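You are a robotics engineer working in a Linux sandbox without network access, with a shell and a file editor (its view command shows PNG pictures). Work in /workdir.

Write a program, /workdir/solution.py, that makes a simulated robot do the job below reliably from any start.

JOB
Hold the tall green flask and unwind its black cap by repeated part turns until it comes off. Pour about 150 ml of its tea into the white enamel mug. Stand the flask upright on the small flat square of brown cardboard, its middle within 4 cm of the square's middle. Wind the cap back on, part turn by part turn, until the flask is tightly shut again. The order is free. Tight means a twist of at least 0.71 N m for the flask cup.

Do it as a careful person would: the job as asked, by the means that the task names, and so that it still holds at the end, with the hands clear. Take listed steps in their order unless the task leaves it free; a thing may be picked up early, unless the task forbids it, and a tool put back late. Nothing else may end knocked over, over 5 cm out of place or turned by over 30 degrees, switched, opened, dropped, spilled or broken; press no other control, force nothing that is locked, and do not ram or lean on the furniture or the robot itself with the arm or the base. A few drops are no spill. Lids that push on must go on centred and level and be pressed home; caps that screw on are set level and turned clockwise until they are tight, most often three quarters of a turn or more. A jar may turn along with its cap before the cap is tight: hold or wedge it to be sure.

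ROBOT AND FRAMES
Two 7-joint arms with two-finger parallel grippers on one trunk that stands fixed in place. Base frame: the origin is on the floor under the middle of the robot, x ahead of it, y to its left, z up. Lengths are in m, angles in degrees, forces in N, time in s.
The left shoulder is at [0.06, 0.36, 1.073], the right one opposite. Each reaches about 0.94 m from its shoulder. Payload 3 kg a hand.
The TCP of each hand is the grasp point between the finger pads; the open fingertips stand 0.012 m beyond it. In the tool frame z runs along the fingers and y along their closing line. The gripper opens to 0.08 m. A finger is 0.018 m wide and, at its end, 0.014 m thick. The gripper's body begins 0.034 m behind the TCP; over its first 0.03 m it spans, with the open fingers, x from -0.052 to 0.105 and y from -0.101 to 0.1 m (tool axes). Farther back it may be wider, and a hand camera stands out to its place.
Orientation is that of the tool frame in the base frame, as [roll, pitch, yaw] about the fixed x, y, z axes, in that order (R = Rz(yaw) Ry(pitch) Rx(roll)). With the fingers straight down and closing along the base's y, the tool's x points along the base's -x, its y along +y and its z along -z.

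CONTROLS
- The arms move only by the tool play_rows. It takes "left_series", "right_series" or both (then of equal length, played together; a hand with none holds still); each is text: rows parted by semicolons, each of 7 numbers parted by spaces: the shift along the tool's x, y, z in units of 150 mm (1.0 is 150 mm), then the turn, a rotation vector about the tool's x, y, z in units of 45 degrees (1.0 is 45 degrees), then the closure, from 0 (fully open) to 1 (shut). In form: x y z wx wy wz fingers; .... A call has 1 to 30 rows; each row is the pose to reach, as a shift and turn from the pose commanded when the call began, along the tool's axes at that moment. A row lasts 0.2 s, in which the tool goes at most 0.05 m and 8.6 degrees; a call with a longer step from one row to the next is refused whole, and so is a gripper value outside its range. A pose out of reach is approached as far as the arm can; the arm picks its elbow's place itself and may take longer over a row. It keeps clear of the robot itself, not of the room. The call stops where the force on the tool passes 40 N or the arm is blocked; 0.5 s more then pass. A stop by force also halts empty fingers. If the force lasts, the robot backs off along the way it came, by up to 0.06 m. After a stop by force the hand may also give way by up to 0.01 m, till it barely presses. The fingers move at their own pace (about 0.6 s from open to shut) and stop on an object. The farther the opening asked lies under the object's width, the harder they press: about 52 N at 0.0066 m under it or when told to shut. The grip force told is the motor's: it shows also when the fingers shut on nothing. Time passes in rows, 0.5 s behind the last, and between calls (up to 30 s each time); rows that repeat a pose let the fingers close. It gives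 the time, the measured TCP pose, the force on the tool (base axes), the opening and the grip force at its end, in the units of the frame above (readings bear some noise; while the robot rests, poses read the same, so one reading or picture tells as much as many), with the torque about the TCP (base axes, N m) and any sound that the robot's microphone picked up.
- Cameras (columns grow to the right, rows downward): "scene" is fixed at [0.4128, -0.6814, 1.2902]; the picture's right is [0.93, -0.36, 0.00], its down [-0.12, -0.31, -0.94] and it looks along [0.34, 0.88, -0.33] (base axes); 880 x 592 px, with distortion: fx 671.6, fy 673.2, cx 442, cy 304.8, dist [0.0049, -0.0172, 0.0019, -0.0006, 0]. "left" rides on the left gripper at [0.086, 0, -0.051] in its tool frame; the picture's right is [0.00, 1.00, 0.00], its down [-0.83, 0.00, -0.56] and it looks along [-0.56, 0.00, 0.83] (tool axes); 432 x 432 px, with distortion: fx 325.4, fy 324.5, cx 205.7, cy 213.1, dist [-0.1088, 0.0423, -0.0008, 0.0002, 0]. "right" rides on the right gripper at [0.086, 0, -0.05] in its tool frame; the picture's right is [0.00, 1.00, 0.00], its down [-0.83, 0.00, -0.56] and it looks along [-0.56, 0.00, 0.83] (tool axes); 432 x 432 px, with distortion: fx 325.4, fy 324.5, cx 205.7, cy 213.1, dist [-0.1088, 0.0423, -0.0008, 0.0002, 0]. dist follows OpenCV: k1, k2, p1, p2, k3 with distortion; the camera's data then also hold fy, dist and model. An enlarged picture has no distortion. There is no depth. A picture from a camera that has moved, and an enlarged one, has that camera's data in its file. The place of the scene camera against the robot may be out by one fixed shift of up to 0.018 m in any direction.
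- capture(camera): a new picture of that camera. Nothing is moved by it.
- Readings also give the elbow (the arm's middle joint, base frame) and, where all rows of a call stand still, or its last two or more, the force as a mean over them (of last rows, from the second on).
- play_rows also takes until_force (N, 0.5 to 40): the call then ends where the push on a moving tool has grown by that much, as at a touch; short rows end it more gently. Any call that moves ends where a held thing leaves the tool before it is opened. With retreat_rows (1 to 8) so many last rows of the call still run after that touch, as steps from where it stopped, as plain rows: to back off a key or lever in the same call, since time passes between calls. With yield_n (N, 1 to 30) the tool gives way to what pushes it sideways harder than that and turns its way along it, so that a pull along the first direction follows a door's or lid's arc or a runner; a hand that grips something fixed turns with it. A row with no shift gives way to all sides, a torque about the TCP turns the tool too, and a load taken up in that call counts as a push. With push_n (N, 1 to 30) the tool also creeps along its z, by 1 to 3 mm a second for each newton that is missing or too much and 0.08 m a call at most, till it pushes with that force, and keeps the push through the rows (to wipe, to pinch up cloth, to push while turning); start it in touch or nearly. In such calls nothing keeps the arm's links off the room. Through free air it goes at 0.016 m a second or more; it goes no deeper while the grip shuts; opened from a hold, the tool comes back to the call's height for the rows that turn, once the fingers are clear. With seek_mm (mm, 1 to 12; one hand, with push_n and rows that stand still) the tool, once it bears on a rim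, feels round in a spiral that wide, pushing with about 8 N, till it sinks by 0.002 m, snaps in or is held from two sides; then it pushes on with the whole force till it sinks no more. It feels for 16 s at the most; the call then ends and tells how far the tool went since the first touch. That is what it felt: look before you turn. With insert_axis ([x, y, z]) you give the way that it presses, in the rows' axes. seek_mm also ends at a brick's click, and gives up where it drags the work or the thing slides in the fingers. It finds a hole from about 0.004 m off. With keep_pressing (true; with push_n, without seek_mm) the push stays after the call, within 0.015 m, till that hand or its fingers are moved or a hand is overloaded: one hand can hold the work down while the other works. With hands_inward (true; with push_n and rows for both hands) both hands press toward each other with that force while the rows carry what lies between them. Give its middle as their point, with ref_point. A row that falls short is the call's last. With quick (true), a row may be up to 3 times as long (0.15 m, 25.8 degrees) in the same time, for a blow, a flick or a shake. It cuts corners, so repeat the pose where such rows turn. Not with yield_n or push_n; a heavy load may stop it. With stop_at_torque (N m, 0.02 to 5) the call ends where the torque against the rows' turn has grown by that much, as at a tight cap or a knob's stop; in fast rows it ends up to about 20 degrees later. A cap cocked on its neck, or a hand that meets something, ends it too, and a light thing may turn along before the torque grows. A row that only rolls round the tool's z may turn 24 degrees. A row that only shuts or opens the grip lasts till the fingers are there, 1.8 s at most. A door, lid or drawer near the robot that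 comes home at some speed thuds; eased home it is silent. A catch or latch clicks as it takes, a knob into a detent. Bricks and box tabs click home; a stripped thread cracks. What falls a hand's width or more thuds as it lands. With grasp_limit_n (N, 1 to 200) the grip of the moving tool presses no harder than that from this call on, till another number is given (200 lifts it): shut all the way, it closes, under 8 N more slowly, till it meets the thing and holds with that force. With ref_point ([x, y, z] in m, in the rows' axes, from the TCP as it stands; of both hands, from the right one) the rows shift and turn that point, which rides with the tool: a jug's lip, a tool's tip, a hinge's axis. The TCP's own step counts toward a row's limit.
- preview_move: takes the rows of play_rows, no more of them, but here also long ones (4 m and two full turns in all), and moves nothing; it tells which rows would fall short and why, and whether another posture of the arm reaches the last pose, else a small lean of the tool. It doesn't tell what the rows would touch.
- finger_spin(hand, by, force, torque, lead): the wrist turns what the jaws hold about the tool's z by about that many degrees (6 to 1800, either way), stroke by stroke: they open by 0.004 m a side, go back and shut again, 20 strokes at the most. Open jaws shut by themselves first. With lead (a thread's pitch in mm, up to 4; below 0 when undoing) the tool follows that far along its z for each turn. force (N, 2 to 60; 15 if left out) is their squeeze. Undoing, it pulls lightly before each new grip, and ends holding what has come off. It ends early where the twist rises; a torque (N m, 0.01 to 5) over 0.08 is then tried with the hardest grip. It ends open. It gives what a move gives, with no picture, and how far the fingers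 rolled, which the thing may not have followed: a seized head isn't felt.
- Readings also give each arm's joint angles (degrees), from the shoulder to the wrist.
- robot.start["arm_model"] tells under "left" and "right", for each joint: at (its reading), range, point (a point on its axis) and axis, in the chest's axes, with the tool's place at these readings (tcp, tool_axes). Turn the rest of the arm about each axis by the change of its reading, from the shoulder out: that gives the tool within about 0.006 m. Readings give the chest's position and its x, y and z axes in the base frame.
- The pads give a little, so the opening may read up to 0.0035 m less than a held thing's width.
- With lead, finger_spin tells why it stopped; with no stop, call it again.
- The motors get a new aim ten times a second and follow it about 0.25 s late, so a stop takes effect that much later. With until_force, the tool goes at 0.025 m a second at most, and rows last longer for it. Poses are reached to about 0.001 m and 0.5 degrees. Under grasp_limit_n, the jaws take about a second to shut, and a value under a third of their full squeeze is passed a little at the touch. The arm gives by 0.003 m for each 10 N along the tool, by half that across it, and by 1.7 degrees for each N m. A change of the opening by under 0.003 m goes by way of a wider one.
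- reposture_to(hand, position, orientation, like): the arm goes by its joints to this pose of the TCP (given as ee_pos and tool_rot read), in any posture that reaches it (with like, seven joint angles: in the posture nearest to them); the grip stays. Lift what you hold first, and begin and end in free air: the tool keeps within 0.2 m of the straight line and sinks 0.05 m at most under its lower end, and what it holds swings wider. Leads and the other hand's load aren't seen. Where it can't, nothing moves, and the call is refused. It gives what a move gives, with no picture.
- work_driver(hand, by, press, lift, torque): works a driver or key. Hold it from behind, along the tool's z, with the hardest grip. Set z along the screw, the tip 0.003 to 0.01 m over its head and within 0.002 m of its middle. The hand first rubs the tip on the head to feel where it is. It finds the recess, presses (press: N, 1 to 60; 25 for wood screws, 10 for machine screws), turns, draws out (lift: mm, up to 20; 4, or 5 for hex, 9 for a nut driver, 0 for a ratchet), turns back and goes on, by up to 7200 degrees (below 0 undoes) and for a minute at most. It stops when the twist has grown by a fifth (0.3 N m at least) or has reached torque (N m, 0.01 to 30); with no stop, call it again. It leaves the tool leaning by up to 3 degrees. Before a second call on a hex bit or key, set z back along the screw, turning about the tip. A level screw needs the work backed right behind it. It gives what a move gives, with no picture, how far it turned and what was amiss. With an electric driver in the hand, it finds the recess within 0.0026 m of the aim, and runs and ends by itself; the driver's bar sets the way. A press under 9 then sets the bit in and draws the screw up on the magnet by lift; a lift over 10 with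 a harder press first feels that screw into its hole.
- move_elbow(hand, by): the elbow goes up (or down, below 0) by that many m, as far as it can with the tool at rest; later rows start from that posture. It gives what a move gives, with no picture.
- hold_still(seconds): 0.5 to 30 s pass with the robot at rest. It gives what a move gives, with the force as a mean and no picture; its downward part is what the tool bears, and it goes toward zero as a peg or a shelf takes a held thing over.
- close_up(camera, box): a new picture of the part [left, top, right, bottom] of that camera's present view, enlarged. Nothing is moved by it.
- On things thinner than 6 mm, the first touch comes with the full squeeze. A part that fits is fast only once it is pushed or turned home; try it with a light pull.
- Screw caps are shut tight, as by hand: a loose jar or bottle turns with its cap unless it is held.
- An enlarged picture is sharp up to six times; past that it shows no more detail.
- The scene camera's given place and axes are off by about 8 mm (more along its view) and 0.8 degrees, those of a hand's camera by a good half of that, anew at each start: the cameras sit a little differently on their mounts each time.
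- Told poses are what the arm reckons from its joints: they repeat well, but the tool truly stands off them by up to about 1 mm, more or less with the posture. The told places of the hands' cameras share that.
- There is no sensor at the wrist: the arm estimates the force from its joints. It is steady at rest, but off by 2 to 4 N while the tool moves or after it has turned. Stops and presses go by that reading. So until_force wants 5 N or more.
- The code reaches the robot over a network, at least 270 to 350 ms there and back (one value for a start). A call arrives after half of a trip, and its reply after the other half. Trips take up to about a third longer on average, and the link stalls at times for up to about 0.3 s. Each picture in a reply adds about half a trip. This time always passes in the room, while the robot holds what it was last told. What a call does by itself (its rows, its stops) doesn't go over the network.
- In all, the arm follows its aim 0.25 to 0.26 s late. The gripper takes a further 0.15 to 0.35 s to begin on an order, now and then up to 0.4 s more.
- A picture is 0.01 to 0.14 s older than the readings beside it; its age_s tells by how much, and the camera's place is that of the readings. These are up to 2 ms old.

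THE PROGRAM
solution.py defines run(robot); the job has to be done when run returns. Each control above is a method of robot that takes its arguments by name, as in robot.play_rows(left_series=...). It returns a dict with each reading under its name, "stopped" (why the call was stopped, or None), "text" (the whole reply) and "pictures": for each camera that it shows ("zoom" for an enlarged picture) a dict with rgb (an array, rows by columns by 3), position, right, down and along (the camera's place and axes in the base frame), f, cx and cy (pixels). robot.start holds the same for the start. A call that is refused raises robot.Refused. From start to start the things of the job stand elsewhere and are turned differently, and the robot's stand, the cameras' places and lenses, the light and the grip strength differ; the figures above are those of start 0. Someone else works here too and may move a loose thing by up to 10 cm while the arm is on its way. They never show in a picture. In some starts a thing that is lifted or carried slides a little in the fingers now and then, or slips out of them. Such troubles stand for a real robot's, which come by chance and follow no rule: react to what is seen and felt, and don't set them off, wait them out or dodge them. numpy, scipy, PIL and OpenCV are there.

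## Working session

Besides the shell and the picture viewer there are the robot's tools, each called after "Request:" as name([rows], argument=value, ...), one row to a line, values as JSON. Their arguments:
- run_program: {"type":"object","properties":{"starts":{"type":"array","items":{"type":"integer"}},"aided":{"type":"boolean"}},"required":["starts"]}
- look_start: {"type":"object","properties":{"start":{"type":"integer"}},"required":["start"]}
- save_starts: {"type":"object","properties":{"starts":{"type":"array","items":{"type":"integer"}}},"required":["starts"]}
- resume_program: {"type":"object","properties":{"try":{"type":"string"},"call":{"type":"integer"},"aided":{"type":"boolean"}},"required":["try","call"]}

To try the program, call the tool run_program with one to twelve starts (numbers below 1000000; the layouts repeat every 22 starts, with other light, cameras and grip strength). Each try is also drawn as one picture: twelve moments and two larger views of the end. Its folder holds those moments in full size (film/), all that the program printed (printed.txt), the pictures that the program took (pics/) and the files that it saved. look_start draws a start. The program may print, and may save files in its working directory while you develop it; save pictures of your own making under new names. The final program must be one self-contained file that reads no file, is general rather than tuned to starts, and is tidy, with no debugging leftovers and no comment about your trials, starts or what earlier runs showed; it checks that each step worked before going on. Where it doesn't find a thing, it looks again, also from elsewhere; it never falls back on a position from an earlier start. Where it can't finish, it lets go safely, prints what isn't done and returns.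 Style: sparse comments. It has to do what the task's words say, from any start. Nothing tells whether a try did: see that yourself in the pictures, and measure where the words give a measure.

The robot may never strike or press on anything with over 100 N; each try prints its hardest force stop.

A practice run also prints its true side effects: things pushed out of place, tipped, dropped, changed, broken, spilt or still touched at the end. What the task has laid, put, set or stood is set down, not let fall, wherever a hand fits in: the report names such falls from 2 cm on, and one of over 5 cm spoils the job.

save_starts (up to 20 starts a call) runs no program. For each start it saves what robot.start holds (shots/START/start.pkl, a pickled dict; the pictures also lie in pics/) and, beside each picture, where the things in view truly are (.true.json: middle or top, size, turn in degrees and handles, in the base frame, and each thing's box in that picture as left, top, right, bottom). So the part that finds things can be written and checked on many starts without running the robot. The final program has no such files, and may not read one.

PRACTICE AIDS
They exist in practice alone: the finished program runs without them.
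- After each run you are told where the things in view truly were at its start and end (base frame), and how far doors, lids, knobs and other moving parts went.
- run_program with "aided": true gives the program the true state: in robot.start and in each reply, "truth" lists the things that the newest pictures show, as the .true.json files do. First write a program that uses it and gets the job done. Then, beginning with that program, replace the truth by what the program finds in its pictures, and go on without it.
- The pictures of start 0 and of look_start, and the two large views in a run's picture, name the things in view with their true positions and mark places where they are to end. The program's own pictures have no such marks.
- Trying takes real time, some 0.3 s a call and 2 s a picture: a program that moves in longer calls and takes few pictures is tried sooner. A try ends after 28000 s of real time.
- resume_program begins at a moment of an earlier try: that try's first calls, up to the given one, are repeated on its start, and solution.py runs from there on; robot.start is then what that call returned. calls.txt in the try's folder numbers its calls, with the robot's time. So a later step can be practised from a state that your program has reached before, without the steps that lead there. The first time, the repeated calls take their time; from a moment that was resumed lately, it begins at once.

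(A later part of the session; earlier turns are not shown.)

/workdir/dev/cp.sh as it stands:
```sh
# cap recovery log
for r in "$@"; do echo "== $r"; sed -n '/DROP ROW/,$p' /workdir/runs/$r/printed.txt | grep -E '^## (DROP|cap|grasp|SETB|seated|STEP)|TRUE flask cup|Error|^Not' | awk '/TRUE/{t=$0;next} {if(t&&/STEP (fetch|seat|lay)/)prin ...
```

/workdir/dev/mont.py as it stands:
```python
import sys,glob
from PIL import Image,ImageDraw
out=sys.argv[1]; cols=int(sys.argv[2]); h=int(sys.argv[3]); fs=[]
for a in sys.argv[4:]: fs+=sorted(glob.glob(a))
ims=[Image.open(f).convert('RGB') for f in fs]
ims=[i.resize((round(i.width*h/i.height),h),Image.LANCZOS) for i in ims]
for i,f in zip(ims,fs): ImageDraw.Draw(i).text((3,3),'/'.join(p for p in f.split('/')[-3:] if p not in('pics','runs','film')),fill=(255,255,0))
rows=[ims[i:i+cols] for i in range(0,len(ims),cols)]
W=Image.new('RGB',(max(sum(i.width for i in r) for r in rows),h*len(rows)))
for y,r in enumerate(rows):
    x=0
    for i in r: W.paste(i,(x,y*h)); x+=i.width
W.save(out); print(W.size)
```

Request:
run_program(starts=[0,1,2,3,5,6,10,12], aided=true)

```text
start 0: the program ran to its end; ended at 118 s after 67 calls; force stops 0; side effects: flask/cap is still touched; picture: runs/021_start0/film.png
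truly, at the start (base frame, m): vacuum flask middle [0.843, 0.012, 0.926], turned -85.0 degrees; enamel mug middle [0.863, -0.085, 0.841], turned 0.0 degrees; cardboard scrap middle [0.708, -0.076, 0.802], turned -62.0 degrees; flask cup middle [0.843, 0.012, 1.032], turned -85.0 degrees
truly, at the end (base frame, m): vacuum flask middle [0.704, -0.086, 0.93], turned -98.0 degrees; enamel mug middle [0.863, -0.085, 0.841], turned 0.0 degrees; cardboard scrap middle [0.708, -0.076, 0.802], turned -62.0 degrees; flask cup middle [0.588, 0.173, 1.141], turned -71.0 degrees; grey tongue panel middle [0.749, -0.19, 0.801], its own corners [[0.82, -0.216, 0.801], [0.82, -0.164, 0.801], [0.691, -0.156, 0.801], [0.691, -0.224, 0.801]], 100% lying open; grey tongue panel middle [0.75, -0.285, 0.801], its own corners [[0.822, -0.304, 0.801], [0.817, -0.252, 0.801], [0.688, -0.258, 0.801], [0.695, -0.325, 0.801]], 100% lying open; grey tongue panel middle [0.75, -0.38, 0.801], its own corners [[0.824, -0.391, 0.801], [0.813, -0.34, 0.801], [0.685, -0.36, 0.801], [0.699, -0.425, 0.801]], 100% lying open; lot card middle [0.91, -0.15, 0.8], turned -90.0 degrees; open plastic bag middle [0.827, 0.217, 0.824]; kitchen scale tare button middle [0.724, 0.375, 0.819], slid to -0.0 (shut 0.0, open 0.002); right top drawer middle [0.835, -0.33, 0.664], slid to 0.0 (shut 0.0, open 0.33); rubber stamp middle [1.03, -0.195, 0.839], turned -90.0 degrees; ink pad middle [1.01, -0.31, 0.808], turned 0.0 degrees
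truly, parts that move: middle top drawer slides from 0 (shut) to 330 (open) mm: 0 at the start, 0 to 0 on the way, 0 at the end; right top drawer slides from 0 (shut) to 330 (open) mm: 0 at the start, 0 to 0 on the way, 0 at the end; kitchen scale tare button slides from 0 (shut) to 2 (open) mm: -0 at the start, -0 to -0 on the way, -0 at the end

start 1: the program ran to its end; ended at 266 s after 147 calls; force stops 0; side effects: none; picture: runs/021_start1/film.png
truly, at the start (base frame, m): vacuum flask middle [0.633, -0.114, 0.926], turned 175.0 degrees; enamel mug middle [0.813, -0.135, 0.841], turned 0.0 degrees; cardboard scrap middle [0.858, -0.018, 0.802], turned 8.0 degrees; flask cup middle [0.633, -0.114, 1.032], turned 175.0 degrees
truly, at the end (base frame, m): vacuum flask middle [0.855, -0.02, 0.93], turned -139.0 degrees; enamel mug middle [0.813, -0.135, 0.841], turned 0.0 degrees; cardboard scrap middle [0.858, -0.018, 0.802], turned 8.0 degrees; lot card middle [0.86, -0.2, 0.8], turned -90.0 degrees; grey tongue panel middle [0.699, -0.24, 0.801], its own corners [[0.77, -0.266, 0.801], [0.77, -0.214, 0.801], [0.641, -0.206, 0.801], [0.641, -0.274, 0.801]], 100% lying open; flask cup middle [0.7, 0.036, 0.833], turned 10.0 degrees; grey tongue panel middle [0.7, -0.335, 0.801], its own corners [[0.772, -0.354, 0.801], [0.767, -0.302, 0.801], [0.638, -0.308, 0.801], [0.645, -0.375, 0.801]], 100% lying open; rubber stamp middle [0.98, -0.245, 0.839], turned -90.0 degrees; open plastic bag middle [0.777, 0.167, 0.824]; grey tongue panel middle [0.7, -0.43, 0.801], its own corners [[0.774, -0.441, 0.801], [0.763, -0.39, 0.801], [0.635, -0.41, 0.801], [0.649, -0.475, 0.801]], 100% lying open; ink pad middle [0.96, -0.36, 0.808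], turned 0.0 degrees; kitchen scale middle [0.76, 0.38, 0.809], turned -90.0 degrees; middle top drawer middle [0.784, 0.04, 0.664], slid to 0.0 (shut 0.0, open 0.33); clipboard middle [1.07, -0.04, 0.809], turned 0.0 degrees; right top drawer middle [0.785, -0.38, 0.664], slid to 0.0 (shut 0.0, open 0.33); marker pen middle [1.0, 0.2, 0.809], turned 80.0 degrees
truly, parts that move: right top drawer slides from 0 (shut) to 330 (open) mm: 0 at the start, 0 to 0 on the way, 0 at the end; middle top drawer slides from 0 (shut) to 330 (open) mm: 0 at the start, 0 to 0 on the way, 0 at the end; kitchen scale tare button slides from 0 (shut) to 2 (open) mm: -0 at the start, -0 to -0 on the way, -0 at the end

start 2: the program ran to its end; ended at 235 s after 144 calls; force stops 0; side effects: none; picture: runs/021_start2/film.png
truly, at the start (base frame, m): vacuum flask middle [0.837, -0.026, 0.926], turned -177.0 degrees; enamel mug middle [0.813, -0.135, 0.841], turned 0.0 degrees; cardboard scrap middle [0.665, -0.103, 0.802], turned 130.0 degrees; flask cup middle [0.837, -0.026, 1.032], turned -177.0 degrees; kitchen scale tare button middle [0.674, 0.325, 0.819], slid to -0.0 (shut 0.0, open 0.002); open plastic bag middle [0.777, 0.167, 0.824]
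truly, at the end (base frame, m): vacuum flask middle [0.666, -0.103, 0.93], turned -174.0 degrees; enamel mug middle [0.813, -0.135, 0.841], turned 0.0 degrees; cardboard scrap middle [0.67, -0.102, 0.802], turned 129.0 degrees; grey tongue panel middle [0.699, -0.24, 0.801], its own corners [[0.77, -0.266, 0.801], [0.77, -0.214, 0.801], [0.641, -0.206, 0.801], [0.641, -0.274, 0.801]], 100% lying open; grey tongue panel middle [0.7, -0.335, 0.801], its own corners [[0.772, -0.354, 0.801], [0.767, -0.302, 0.801], [0.638, -0.308, 0.801], [0.645, -0.375, 0.801]], 100% lying open; grey tongue panel middle [0.7, -0.43, 0.801], its own corners [[0.774, -0.441, 0.801], [0.763, -0.39, 0.801], [0.635, -0.41, 0.801], [0.649, -0.475, 0.801]], 100% lying open; lot card middle [0.86, -0.2, 0.8], turned -90.0 degrees; kitchen scale tare button middle [0.674, 0.325, 0.819], slid to -0.0 (shut 0.0, open 0.002); open plastic bag middle [0.777, 0.167, 0.824]; right top drawer middle [0.785, -0.38, 0.664], slid to 0.0 (shut 0.0, open 0.33); rubber stamp middle [0.98, -0.245, 0.839], turned -90.0 degrees
truly, parts that move: kitchen scale tare button slides from 0 (shut) to 2 (open) mm: -0 at the start, -0 to -0 on the way, -0 at the end; middle top drawer slides from 0 (shut) to 330 (open) mm: 0 at the start, 0 to 0 on the way, 0 at the end; right top drawer slides from 0 (shut) to 330 (open) mm: 0 at the start, 0 to 0 on the way, 0 at the end

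start 3: the program ran to its end; ended at 123 s after 69 calls; force stops 0; side effects: flask/cap is still touched; picture: runs/021_start3/film.png
truly, at the start (base frame, m): vacuum flask middle [0.854, 0.015, 0.926], turned -96.0 degrees; enamel mug middle [0.863, -0.135, 0.841], turned 0.0 degrees; cardboard scrap middle [0.695, -0.079, 0.802], turned 151.0 degrees; flask cup middle [0.854, 0.015, 1.032], turned -96.0 degrees; kitchen scale tare button middle [0.724, 0.325, 0.819], slid to -0.0 (shut 0.0, open 0.002); open plastic bag middle [0.827, 0.167, 0.824]
truly, at the end (base frame, m): vacuum flask middle [0.695, -0.077, 0.93], turned -93.0 degrees; enamel mug middle [0.863, -0.135, 0.841], turned 0.0 degrees; cardboard scrap middle [0.695, -0.079, 0.802], turned 151.0 degrees; flask cup middle [0.58, 0.172, 1.14], turned 57.0 degrees; grey tongue panel middle [0.749, -0.24, 0.801], its own corners [[0.82, -0.266, 0.801], [0.82, -0.214, 0.801], [0.691, -0.206, 0.801], [0.691, -0.274, 0.801]], 100% lying open; grey tongue panel middle [0.75, -0.335, 0.801], its own corners [[0.822, -0.354, 0.801], [0.817, -0.302, 0.801], [0.688, -0.308, 0.801], [0.695, -0.375, 0.801]], 100% lying open; grey tongue panel middle [0.75, -0.43, 0.801], its own corners [[0.824, -0.441, 0.801], [0.813, -0.39, 0.801], [0.685, -0.41, 0.801], [0.699, -0.475, 0.801]], 100% lying open; lot card middle [0.91, -0.2, 0.8], turned -90.0 degrees; kitchen scale tare button middle [0.724, 0.325, 0.819], slid to -0.0 (shut 0.0, open 0.002); open plastic bag middle [0.83, 0.167, 0.823]; right top drawer middle [0.835, -0.38, 0.664], slid to 0.0 (shut 0.0, open 0.33); rubber stamp middle [1.03, -0.245, 0.839], turned -90.0 degrees
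truly, parts that move: kitchen scale tare button slides from 0 (shut) to 2 (open) mm: -0 at the start, -0 to -0 on the way, -0 at the end; middle top drawer slides from 0 (shut) to 330 (open) mm: 0 at the start, 0 to 0 on the way, 0 at the end; right top drawer slides from 0 (shut) to 330 (open) mm: 0 at the start, 0 to 0 on the way, 0 at the end

start 5: the program ran to its end; ended at 237 s after 144 calls; force stops 0; side effects: none; picture: runs/021_start5/film.png
truly, at the start (base frame, m): vacuum flask middle [0.749, -0.032, 0.926], turned -79.0 degrees; enamel mug middle [0.763, -0.185, 0.841], turned 0.0 degrees; cardboard scrap middle [0.624, -0.145, 0.802], turned 42.0 degrees; flask cup middle [0.749, -0.032, 1.032], turned -80.0 degrees; grey tongue panel middle [0.649, -0.29, 0.801], its own corners [[0.72, -0.316, 0.801], [0.72, -0.264, 0.801], [0.591, -0.256, 0.801], [0.591, -0.324, 0.801]], 100% lying open; grey tongue panel middle [0.65, -0.385, 0.801], its own corners [[0.722, -0.404, 0.801], [0.717, -0.352, 0.801], [0.588, -0.358, 0.801], [0.595, -0.425, 0.801]], 100% lying open; grey tongue panel middle [0.65, -0.48, 0.801], its own corners [[0.724, -0.491, 0.801], [0.713, -0.44, 0.801], [0.585, -0.46, 0.801], [0.599, -0.525, 0.801]], 100% lying open; lot card middle [0.81, -0.25, 0.8], turned -90.0 degrees
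truly, at the end (base frame, m): vacuum flask middle [0.625, -0.143, 0.93], turned -98.0 degrees; enamel mug middle [0.763, -0.185, 0.841], turned 0.0 degrees; cardboard scrap middle [0.629, -0.145, 0.802], turned 41.0 degrees; grey tongue panel middle [0.649, -0.29, 0.801], its own corners [[0.72, -0.316, 0.801], [0.72, -0.264, 0.801], [0.591, -0.256, 0.801], [0.591, -0.324, 0.801]], 100% lying open; grey tongue panel middle [0.65, -0.385, 0.801], its own corners [[0.722, -0.404, 0.801], [0.717, -0.352, 0.801], [0.588, -0.358, 0.801], [0.595, -0.425, 0.801]], 100% lying open; grey tongue panel middle [0.65, -0.48, 0.801], its own corners [[0.724, -0.491, 0.801], [0.713, -0.44, 0.801], [0.585, -0.46, 0.801], [0.599, -0.525, 0.801]], 100% lying open; lot card middle [0.81, -0.25, 0.8], turned -90.0 degrees; kitchen scale tare button middle [0.624, 0.275, 0.819], slid to -0.0 (shut 0.0, open 0.002); open plastic bag middle [0.727, 0.117, 0.824]; right top drawer middle [0.735, -0.43, 0.664], slid to 0.0 (shut 0.0, open 0.33); rubber stamp middle [0.93, -0.295, 0.839], turned -90.0 degrees; ink pad middle [0.91, -0.41, 0.808], turned 0.0 degrees; kitchen scale middle [0.71, 0.33, 0.809], turned -90.0 degrees
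truly, parts that move: middle top drawer slides from 0 (shut) to 330 (open) mm: 0 at the start, 0 to 0 on the way, 0 at the end; right top drawer slides from 0 (shut) to 330 (open) mm: 0 at the start, 0 to 0 on the way, 0 at the end; kitchen scale tare button slides from 0 (shut) to 2 (open) mm: -0 at the start, -0 to -0 on the way, -0 at the end

start 6: the program ran to its end; ended at 187 s after 105 calls; force stops 4, the hardest at 47 N; side effects: flask/cap is still touched; picture: runs/021_start6/film.png
truly, at the start (base frame, m): vacuum flask middle [0.9, -0.005, 0.926], turned 133.0 degrees; enamel mug middle [0.863, -0.135, 0.841], turned 0.0 degrees; cardboard scrap middle [0.771, -0.019, 0.802], turned 145.0 degrees
truly, at the end (base frame, m): vacuum flask middle [0.766, -0.017, 0.93], turned 142.0 degrees; enamel mug middle [0.863, -0.135, 0.841], turned 0.0 degrees; cardboard scrap middle [0.774, -0.022, 0.802], turned 145.0 degrees; flask cup middle [0.616, 0.227, 1.15], turned -79.0 degrees; grey tongue panel middle [0.749, -0.24, 0.801], its own corners [[0.82, -0.266, 0.801], [0.82, -0.214, 0.801], [0.691, -0.206, 0.801], [0.691, -0.274, 0.801]], 100% lying open; grey tongue panel middle [0.75, -0.335, 0.801], its own corners [[0.822, -0.354, 0.801], [0.817, -0.302, 0.801], [0.688, -0.308, 0.801], [0.695, -0.375, 0.801]], 100% lying open; lot card middle [0.91, -0.2, 0.8], turned -90.0 degrees; grey tongue panel middle [0.75, -0.43, 0.801], its own corners [[0.824, -0.441, 0.801], [0.813, -0.39, 0.801], [0.685, -0.41, 0.801], [0.699, -0.475, 0.801]], 100% lying open; kitchen scale tare button middle [0.724, 0.325, 0.819], slid to -0.0 (shut 0.0, open 0.002); open plastic bag middle [0.827, 0.171, 0.821]; middle top drawer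 middle [0.834, 0.04, 0.664], slid to 0.0 (shut 0.0, open 0.33); kitchen scale middle [0.81, 0.38, 0.809], turned -90.0 degrees; ink pad middle [1.01, -0.36, 0.808], turned 0.0 degrees
truly, parts that move: middle top drawer slides from 0 (shut) to 330 (open) mm: 0 at the start, 0 to 0 on the way, 0 at the end; right top drawer slides from 0 (shut) to 330 (open) mm: 0 at the start, 0 to 0 on the way, 0 at the end; kitchen scale tare button slides from 0 (shut) to 2 (open) mm: -0 at the start, -0 to -0 on the way, -0 at the end; left top drawer slides from 0 (shut) to 330 (open) mm: 0 at the start, 0 to 0 on the way, 0 at the end

start 10: the program ran to its end; ended at 136 s after 76 calls; force stops 0; side effects: none; picture: runs/021_start10/film.png
truly, at the start (base frame, m): vacuum flask middle [0.779, -0.022, 0.926], turned -38.0 degrees; enamel mug middle [0.813, -0.135, 0.841], turned 0.0 degrees; cardboard scrap middle [0.654, -0.049, 0.802], turned -16.0 degrees; flask cup middle [0.779, -0.022, 1.032], turned -38.0 degrees; kitchen scale tare button middle [0.674, 0.325, 0.819], slid to -0.0 (shut 0.0, open 0.002)
truly, at the end (base frame, m): vacuum flask middle [0.658, -0.054, 0.93], turned -34.0 degrees; enamel mug middle [0.813, -0.135, 0.841], turned 0.0 degrees; cardboard scrap middle [0.654, -0.035, 0.802], turned -10.0 degrees; grey tongue panel middle [0.699, -0.24, 0.801], its own corners [[0.77, -0.266, 0.801], [0.77, -0.214, 0.801], [0.641, -0.206, 0.801], [0.641, -0.274, 0.801]], 100% lying open; grey tongue panel middle [0.7, -0.335, 0.801], its own corners [[0.772, -0.354, 0.801], [0.767, -0.302, 0.801], [0.638, -0.308, 0.801], [0.645, -0.375, 0.801]], 100% lying open; grey tongue panel middle [0.7, -0.43, 0.801], its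 own corners [[0.774, -0.441, 0.801], [0.763, -0.39, 0.801], [0.635, -0.41, 0.801], [0.649, -0.475, 0.801]], 100% lying open; lot card middle [0.86, -0.2, 0.8], turned -90.0 degrees; kitchen scale tare button middle [0.674, 0.325, 0.819], slid to -0.0 (shut 0.0, open 0.002); flask cup middle [0.945, -0.046, 0.839], turned 104.0 degrees; open plastic bag middle [0.777, 0.167, 0.824]; right top drawer middle [0.785, -0.38, 0.664], slid to 0.0 (shut 0.0, open 0.33); rubber stamp middle [0.98, -0.245, 0.839], turned -90.0 degrees; middle top drawer middle [0.784, 0.04, 0.664], slid to 0.0 (shut 0.0, open 0.33)
truly, parts that move: kitchen scale tare button slides from 0 (shut) to 2 (open) mm: -0 at the start, -0 to -0 on the way, -0 at the end; middle top drawer slides from 0 (shut) to 330 (open) mm: 0 at the start, 0 to 0 on the way, 0 at the end; right top drawer slides from 0 (shut) to 330 (open) mm: 0 at the start, 0 to 0 on the way, 0 at the end

start 12: the program ran to its end; ended at 177 s after 90 calls; force stops 0; side effects: none; picture: runs/021_start12/film.png
truly, at the start (base frame, m): vacuum flask middle [0.729, -0.058, 0.926], turned -15.0 degrees; enamel mug middle [0.763, -0.185, 0.841], turned 0.0 degrees; cardboard scrap middle [0.591, -0.118, 0.802], turned -116.0 degrees; flask cup middle [0.729, -0.058, 1.032], turned -15.0 degrees; kitchen scale tare button middle [0.624, 0.275, 0.819], slid to -0.0 (shut 0.0, open 0.002); open plastic bag middle [0.727, 0.117, 0.824]; kitchen scale middle [0.71, 0.33, 0.809], turned -90.0 degrees
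truly, at the end (base frame, m): vacuum flask middle [0.591, -0.117, 0.93], turned -14.0 degrees; enamel mug middle [0.763, -0.185, 0.841], turned 0.0 degrees; cardboard scrap middle [0.592, -0.116, 0.802], turned -116.0 degrees; grey tongue panel middle [0.649, -0.29, 0.801], its own corners [[0.72, -0.316, 0.801], [0.72, -0.264, 0.801], [0.591, -0.256, 0.801], [0.591, -0.324, 0.801]], 100% lying open; grey tongue panel middle [0.65, -0.385, 0.801], its own corners [[0.722, -0.404, 0.801], [0.717, -0.352, 0.801], [0.588, -0.358, 0.801], [0.595, -0.425, 0.801]], 100% lying open; grey tongue panel middle [0.65, -0.48, 0.801], its own corners [[0.724, -0.491, 0.801], [0.713, -0.44, 0.801], [0.585, -0.46, 0.801], [0.599, -0.525, 0.801]], 100% lying open; lot card middle [0.81, -0.25, 0.8], turned -90.0 degrees; flask cup middle [0.765, -0.058, 0.833], turned 89.0 degrees; kitchen scale tare button middle [0.624, 0.275, 0.819], slid to -0.0 (shut 0.0, open 0.002); open plastic bag middle [0.727, 0.117, 0.824]; right top drawer middle [0.735, -0.43, 0.664], slid to 0.0 (shut 0.0, open 0.33)
truly, parts that move: kitchen scale tare button slides from 0 (shut) to 2 (open) mm: -0 at the start, -0 to -0 on the way, -0 at the end; middle top drawer slides from 0 (shut) to 330 (open) mm: 0 at the start, 0 to 0 on the way, 0 at the end; right top drawer slides from 0 (shut) to 330 (open) mm: 0 at the start, 0 to 0 on the way, 0 at the end
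```

```bash
cd /workdir && N=40 sh dev/cp.sh $(cd runs; ls -d 021_*)
```

```text
== 021_start0
DROP ROW 0 14|SETBACK pour practice drop|>fetch_cap|capspot [0.859 0.039 0.835] 0.896|capfit [0.860 0.049 0.833 ] [-0. -0. -1.] [0.906 0.744 0.700]|grasp -140 40.0 70.0|capfit [0.856 0.044 0.833 ] [-0. -0. -1.] [0.964 0.900 0.866]|grasp -140 40.0 60.0| T [0.858, 0.045, 1.141] -110.0 180 inhand [-9.8 0.3 16.4]|>lay_cap|SETBACK lay_cap there is no room to put the cap down|>stand|Not done: the flask is not tightly shut.|
== 021_start1
DROP ROW 3 5|SETBACK uncap practice drop|>fetch_cap|capspot [ 0.672 -0.038 0.835 ] 0.815|capfit [ 0.672 -0.028 0.833 ] [0. 0. 1.] [0.745 0.716 0.694]|grasp -20 20.0 140.0|capfit [ 0.687 -0.029 0.837 ] [-0.587 -0.809 0. ] [0.798 0.793 0.711]|grasp -100 10.0 144.0|SETBACK fetch_cap the fingers missed the cap| T [0.671, -0.031, 0.833] -27.0 0 |capspot [ 0.672 -0.038 0.835 ] 0.844|capfit [ 0.673 -0.028 0.833 ] [0. 0. 1.] [0.745 0.716 0.695]|capfit [ 0.688 -0.029 0.837 ] [-0.587 -0.809 0. ] [0.797 0.791 0.711 ]|capspot [ 0.662 -0.028 0.835 ] 0.805|capfit [ 0.672 -0.030 0.833 ] [0. 0. 1.] [0.743 0.732 0.702]|capfit [ 0.688 -0.031 0.837 ] [-0.587 -0.809 0. ] [0.796 0.792 0.710]| T [0.673, -0.034, 0.833] -28.0 0 |capspot [ 0.662 -0.033 0.835 ] 0.820|capfit [ 0.674 -0.032 0.833 ] [0. 0. 1.] [0.731 0.719 0.689]|grasp -10 10.0 150.0|capfit [ 0.681 -0.034 0.837 ] [-0.587 -0.809 0. ] [0.808 0.808 0.718]|>stand|SETBACK stand the flask slid in the fingers|Not done: the flask is not tightly shut.|
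== 021_start10
DROP ROW 0 15|SETBACK pour practice drop|>fetch_cap|capspot [ 0.948 -0.042 0.835] 0.907|capfit [ 0.944 -0.045 0.837 ] [-0.913 0.406 0. ] [0.758 0.751 0.706]|SETBACK fetch_cap the cap lies out of reach|capspot [ 0.943 -0.042 0.835] 0.903|capfit [ 0.944 -0.045 0.837 ] [-0.913 0.406 0. ] [0.760 0.753 0.706]|capspot [ 0.943 -0.042 0.835] 0.907|capfit [ 0.944 -0.045 0.837 ] [-0.913 0.406 0. ] [0.761 0.751 0.706 ]|capspot [ 0.943 -0.042 0.835] 0.908|capfit [ 0.944 -0.045 0.837 ] [-0.913 0.406 0. ] [0.761 0.753 0.709]|>stand|Not done: the flask is not tightly shut.|
== 021_start12
DROP ROW 4 15|SETBACK pour practice drop|>fetch_cap|capspot [ 0.765 -0.063 0.835] 0.868|capfit [ 0.769 -0.059 0.833 ] [-0. -0. -1.] [0.908 0.741 0.694]|grasp 140 40.0 180.0|capfit [ 0.765 -0.047 0.837 ] [ 0.866 -0.5 0. ] [0.456 0.434 0.287]|SETBACK fetch_cap the cap is not where it was|capspot [ 0.77 -0.048 0.835] 0.872|capfit [ 0.77 -0.06 0.833] [-0. -0. -1.] [0.911 0.748 0.692]|capfit [ 0.766 -0.046 0.837 ] [ 0.866 -0.5 0. ] [0.467 0.445 0.291]|capspot [ 0.765 -0.048 0.835] 0.868|capfit [ 0.770 -0.060 0.833 ] [-0. -0. -1.] [0.911 0.747 0.690]|capfit [ 0.769 -0.041 0.837 ] [ 0.866 -0.5 0. ] [0.526 0.515 0.340]|capspot [ 0.765 -0.048 0.835] 0.874|capfit [ 0.770 -0.060 0.833 ] [-0. -0. -1.] [0.911 0.748 0.693]|capfit [ 0.766 -0.046 0.837 ] [ 0.866 -0.5 0. ] [0.483 0.465 0.305]|>stand|Not done: the flask is not tightly shut.|
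== 021_start2
DROP ROW 1 14|SETBACK pour practice drop|>fetch_cap|capspot None 0.613|capspot None 0.526|capspot None 0.583|capspot [0.686 0.421 0.835] 0.609|capfit [0.680 0.424 0.837 ] [-1. 0. 0.] [0.572 0.568 0.501 ]|capspot [0.811 0.331 0.835] 0.531|capfit [0.792 0.344 0.837 ] [-0.994 -0.104 0. ] [0.473 0.473 0.436]|capspot [1.001 0.471 0.835] 0.526|capfit [0.970 0.467 0.837 ] [0.994 0.104 0. ] [0.448 0.442 0.381]|SETBACK fetch_cap the cap is not to be seen|capspot None 0.607|capspot None 0.533|capspot None 0.578|capspot [0.686 0.421 0.835] 0.594|capfit [0.681 0.424 0.837 ] [-1. 0. 0.] [0.571 0.567 0.498 ]|capspot [0.806 0.331 0.835] 0.530|capfit [0.791 0.344 0.837 ] [-0.994 -0.104 0. ] [0.472 0.472 0.437 ]|capspot [1.006 0.481 0.835] 0.528|capfit [0.973 0.469 0.837 ] [0.994 0.104 0. ] [0.439 0.437 0.375]|capspot None 0.601|capspot None 0.539|capspot [0.686 0.421 0.835] 0.600|capfit [0.681 0.424 0.837 ] [-1. 0. 0.] [0.568 0.565 0.498 ]|capspot [0.811 0.331 0.835] 0.530|capfit [0.791 0.343 0.837 ] [-0.994 -0.104 0. ] [0.476 0.472 0.436]|capspot [1.001 0.471 0.835] 0.528|capfit [0.970 0.467 0.837 ] [0.994 0.104 0. ] [0.448 0.445 0.384]|capspot None 0.611|capspot None 0.590|capspot [0.686 0.421 0.835] 0.608|capfit [0.681 0.424 0.837 ] [-1. 0. 0.] [0.569 0.563 0.497]|capspot [0.811 0.331 0.835] 0.526|capfit [0.792 0.344 0.837 ] [-0.994 -0.104 0. ] [0.473 0.471 0.435]|capfit [0.970 0.467 0.837 ] [0.994 0.104 0. ] [0.448 0.442 0.382]|>stand|Not done: the flask is not tightly shut.|
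== 021_start3
DROP ROW 2 5|SETBACK uncap practice drop|>fetch_cap|capspot [0.719 0.067 0.835] 0.836|capfit [0.722 0.065 0.833 ] [-0. -0. -1.] [0.859 0.685 0.668]|grasp -140 40.0 70.0|capfit [0.716 0.064 0.833 ] [-0. -0. -1.] [0.967 0.901 0.872]| T [0.719, 0.062, 1.142] 39.0 180 inhand [-8.4 0.9 16.9]|>lay_cap|SETBACK lay_cap there is no room to put the cap down|>stand|Not done: the flask is not tightly shut.|
== 021_start5
DROP ROW 3 14|SETBACK pour practice drop|>fetch_cap|capspot None 0.579|capspot None 0.533|capspot None 0.567|capspot [0.634 0.369 0.835] 0.575|capfit [0.628 0.380 0.837 ] [-1. 0. 0.] [0.550 0.548 0.492]|capspot [ 0.414 -0.551 0.835] 0.553|SETBACK fetch_cap the left arm stopped short (out of reach)|capspot None 0.581|capspot None 0.539|capspot None 0.565|capspot [0.634 0.369 0.835] 0.580|capfit [0.628 0.380 0.837 ] [-1. 0. 0.] [0.551 0.551 0.491]|capspot [ 0.414 -0.551 0.835] 0.547|capspot None 0.580|capspot None 0.534|capspot None 0.564|capspot [0.759 0.279 0.835] 0.569|capfit [0.748 0.298 0.837 ] [ 0.994 -0.104 0. ] [0.478 0.477 0.445]|capspot [ 0.419 -0.546 0.835] 0.549|capspot None 0.547|capspot None 0.557|capspot [0.634 0.364 0.835] 0.572|capfit [0.627 0.381 0.837 ] [-0.994 0.104 0. ] [0.551 0.548 0.492]|capspot [ 0.419 -0.541 0.835] 0.542|>stand|Not done: the flask is not tightly shut.|
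== 021_start6
DROP ROW 2 5|SETBACK uncap practice drop|>fetch_cap|capspot None 0.621|capspot None 0.589|capspot None 0.697|capspot [0.819 0.043 0.835] 0.623|capfit [0.839 0.051 0.837 ] [0.104 0.994 0. ] [0.688 0.685 0.606]|grasp 70 27.990 174.0|capfit [0.835 0.059 0.837 ] [0.309 0.951 0. ] [0.781 0.780 0.752]|grasp 80 22.268 162.0| T [0.81, 0.06, 1.153] 1.0 90 inhand [-24.4 4.8 12.9]|>seat_cap|SETBACK seat_cap the left arm stopped short (out of reach)|>lay_cap|SETBACK lay_cap the left arm stopped short (stopped in row 7 (left hand): the force on the tool passed its limit at 46 N| T [0.689, 0.045, 1.166] -5.0 118 inhand [-32.1 1.6 -0.2]|SETBACK lay_cap the left arm stopped short (stopped in row 8 (left hand): the force on the tool passed its limit at 47 N| T [0.687, 0.04, 1.166] -7.0 118 inhand [-33.7 -0.5 0.9]|SETBACK lay_cap the left arm stopped short (stopped in row 9 (left hand): the force on the tool passed its limit at 41 N| T [0.685, 0.042, 1.168] -8.0 120 inhand [-33.5 -0.6 -0.7]|SETBACK lay_cap the left arm stopped short (stopped in row 8 (left hand): the force on the tool passed its limit at 40 N|>stand|Not done: the flask is not tightly shut.|
```

```bash
cd /workdir && rm -f pics/a.png; python3 - <<'E'
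import glob,os
fs=[]
for s in (1,6,12):
    a=sorted(glob.glob(f'runs/021_start{s}/pics/*_left.png')+glob.glob(f'runs/021_start{s}/pics/*_zoom.png'))
    i=[k for k,f in enumerate(a) if 'zoom' in f][0]
    fs+=a[i-1:i+3]
os.system('python3 dev/mont.py pics/a.png 4 400 '+' '.join(fs))
E
sed -n '/STEP seat_cap/,$p' runs/021_start6/printed.txt | grep -E '^[0-9]+ play|TEXT|STEP' | head -24 | cut -c1-250
```

```text
(1600, 1200)
## STEP seat_cap [ 0.9015 -0.0045  0.8   ] [ 0.852 -0.132  0.879] [ 0.764 -0.022  0.804]
59 play_ro  R t112.3 [0.7621,-0.0246,0.9564] [54.3,-89.8,-175.1] F[0.9,-2.5,-6.3] T[-0.08,0.17,0.19] gap 0.0731 47 q[25,40,-9,98,133,63,33]
60 play_ro {'until_force': 8} R t114.7 [0.7625,-0.0235,0.9498] [-176.1,-89.8,55.4] F[0.1,1.3,-3.2] T[-0.15,-0.1,-0.13] gap 0.0731 47 q[25,41,-8,98,133,63,33]
      TEXT stopped in row 7 (right hand): the force on the tool changed by as much as was asked; the commanded pose now lies on the row's line, as far along as the tool got
61 play_ro  R t115.9 [0.745,-0.0155,0.9532] [87.7,-82.4,151.8] F[-0.9,1.0,-6.9] T[0.0,-0.03,-0.26] gap 0.0731 47 q[26,39,-9,101,135,64,24]
63 play_ro  L t121.1 [0.7121,0.1194,1.2095] [-171.1,-8.5,175.0] F[1.4,3.1,-5.3] T[-0.1,0.74,-0.21] gap 0.0731 47 q[22,49,-19,24,26,115,14] | R F[-1.4,1.0,-7.1] T[0.05,-0.12,-0.32] 0.0731
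      TEXT left hand out of reach, approached as far as the arm can: row 17 (row 17: the arm is stretched; short by 0.003 m and 6.0 degrees)
## STEP seat_cap [ 0.9015 -0.0045  0.8   ] [ 0.852 -0.132  0.879] [ 0.764 -0.022  0.804]
65 play_ro  R t123.1 [0.7623,-0.0244,0.9568] [110.9,-89.5,128.6] F[-2.6,1.6,-7.9] T[0.08,-0.06,-0.39] gap 0.0724 44 q[25,40,-8,98,133,62,33]
66 play_ro {'until_force': 8} R t125.3 [0.7624,-0.0238,0.9507] [-82.7,-90.0,-37.7] F[0.5,-1.4,-1.8] T[-0.18,-0.13,0.0] gap 0.0724 44 q[24,41,-8,98,133,63,33]
      TEXT stopped in row 7 (right hand): the force on the tool changed by as much as was asked; the commanded pose now lies on the row's line, as far along as the tool got
67 play_ro  R t126.6 [0.7441,-0.0141,0.9541] [87.8,-82.3,151.1] F[2.0,0.2,-6.3] T[0.04,0.08,0.13] gap 0.0724 45 q[26,39,-8,102,135,63,23]
69 play_ro  L t128.4 [0.7114,0.1196,1.2104] [-170.5,-8.8,175.3] F[2.3,3.4,-4.5] T[-0.13,0.79,-0.12] gap 0.0731 47 q[21,49,-19,24,27,115,14] | R F[1.4,0.2,-6.5] T[0.04,0.14,0.1] 0.0724
      TEXT left hand out of reach, approached as far as the arm can: row 1 (row 1: the arm is stretched; short by 0.004 m and 6.0 degrees)
## STEP seat_cap [ 0.9015 -0.0045  0.8   ] [ 0.852 -0.132  0.879] [ 0.764 -0.022  0.804]
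71 play_ro  R t130.7 [0.7616,-0.0235,0.9582] [101.4,-89.8,138.0] F[2.5,-1.0,-5.7] T[-0.06,-0.01,0.25] gap 0.0724 44 q[24,40,-8,98,133,62,33]
72 play_ro {'until_force': 8} R t133.0 [0.7621,-0.023,0.9507] [-33.5,-89.9,-87.0] F[-0.5,0.3,-2.1] T[-0.06,-0.11,-0.1] gap 0.0724 44 q[24,41,-7,98,133,63,33]
      TEXT stopped in row 7 (right hand): the force on the tool changed by as much as was asked; the commanded pose now lies on the row's line, as far along as the tool got
73 play_ro  R t134.3 [0.7436,-0.014,0.954] [87.8,-82.0,151.4] F[-0.8,0.0,-6.6] T[-0.05,0.11,-0.13] gap 0.0724 44 q[26,39,-8,102,135,63,23]
75 play_ro  L t136.2 [0.7109,0.1206,1.2101] [-169.7,-9.6,176.3] F[1.4,3.3,-5.9] T[-0.09,0.57,-0.21] gap 0.0731 47 q[21,47,-17,27,26,114,15] | R F[-1.6,0.3,-6.4] T[0.01,0.08,-0.18] 0.0724
      TEXT left hand out of reach, approached as far as the arm can: row 1 (row 1: the arm is stretched; short by 0.004 m and 6.0 degrees)
## STEP seat_cap [ 0.9015 -0.0045  0.8   ] [ 0.852 -0.132  0.879] [ 0.764 -0.022  0.804]
77 play_ro  R t138.2 [0.7611,-0.0233,0.9584] [57.8,-89.8,-178.4] F[-1.2,-1.1,-7.5] T[-0.17,-0.05,-0.19] gap 0.0724 43 q[24,40,-7,98,133,62,33]
78 play_ro {'until_force': 8} R t140.4 [0.7623,-0.0228,0.9509] [-126.9,-89.8,6.3] F[0.1,0.8,-2.8] T[-0.02,-0.06,0.13] gap 0.0724 44 q[24,41,-7,98,132,62,33]
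```

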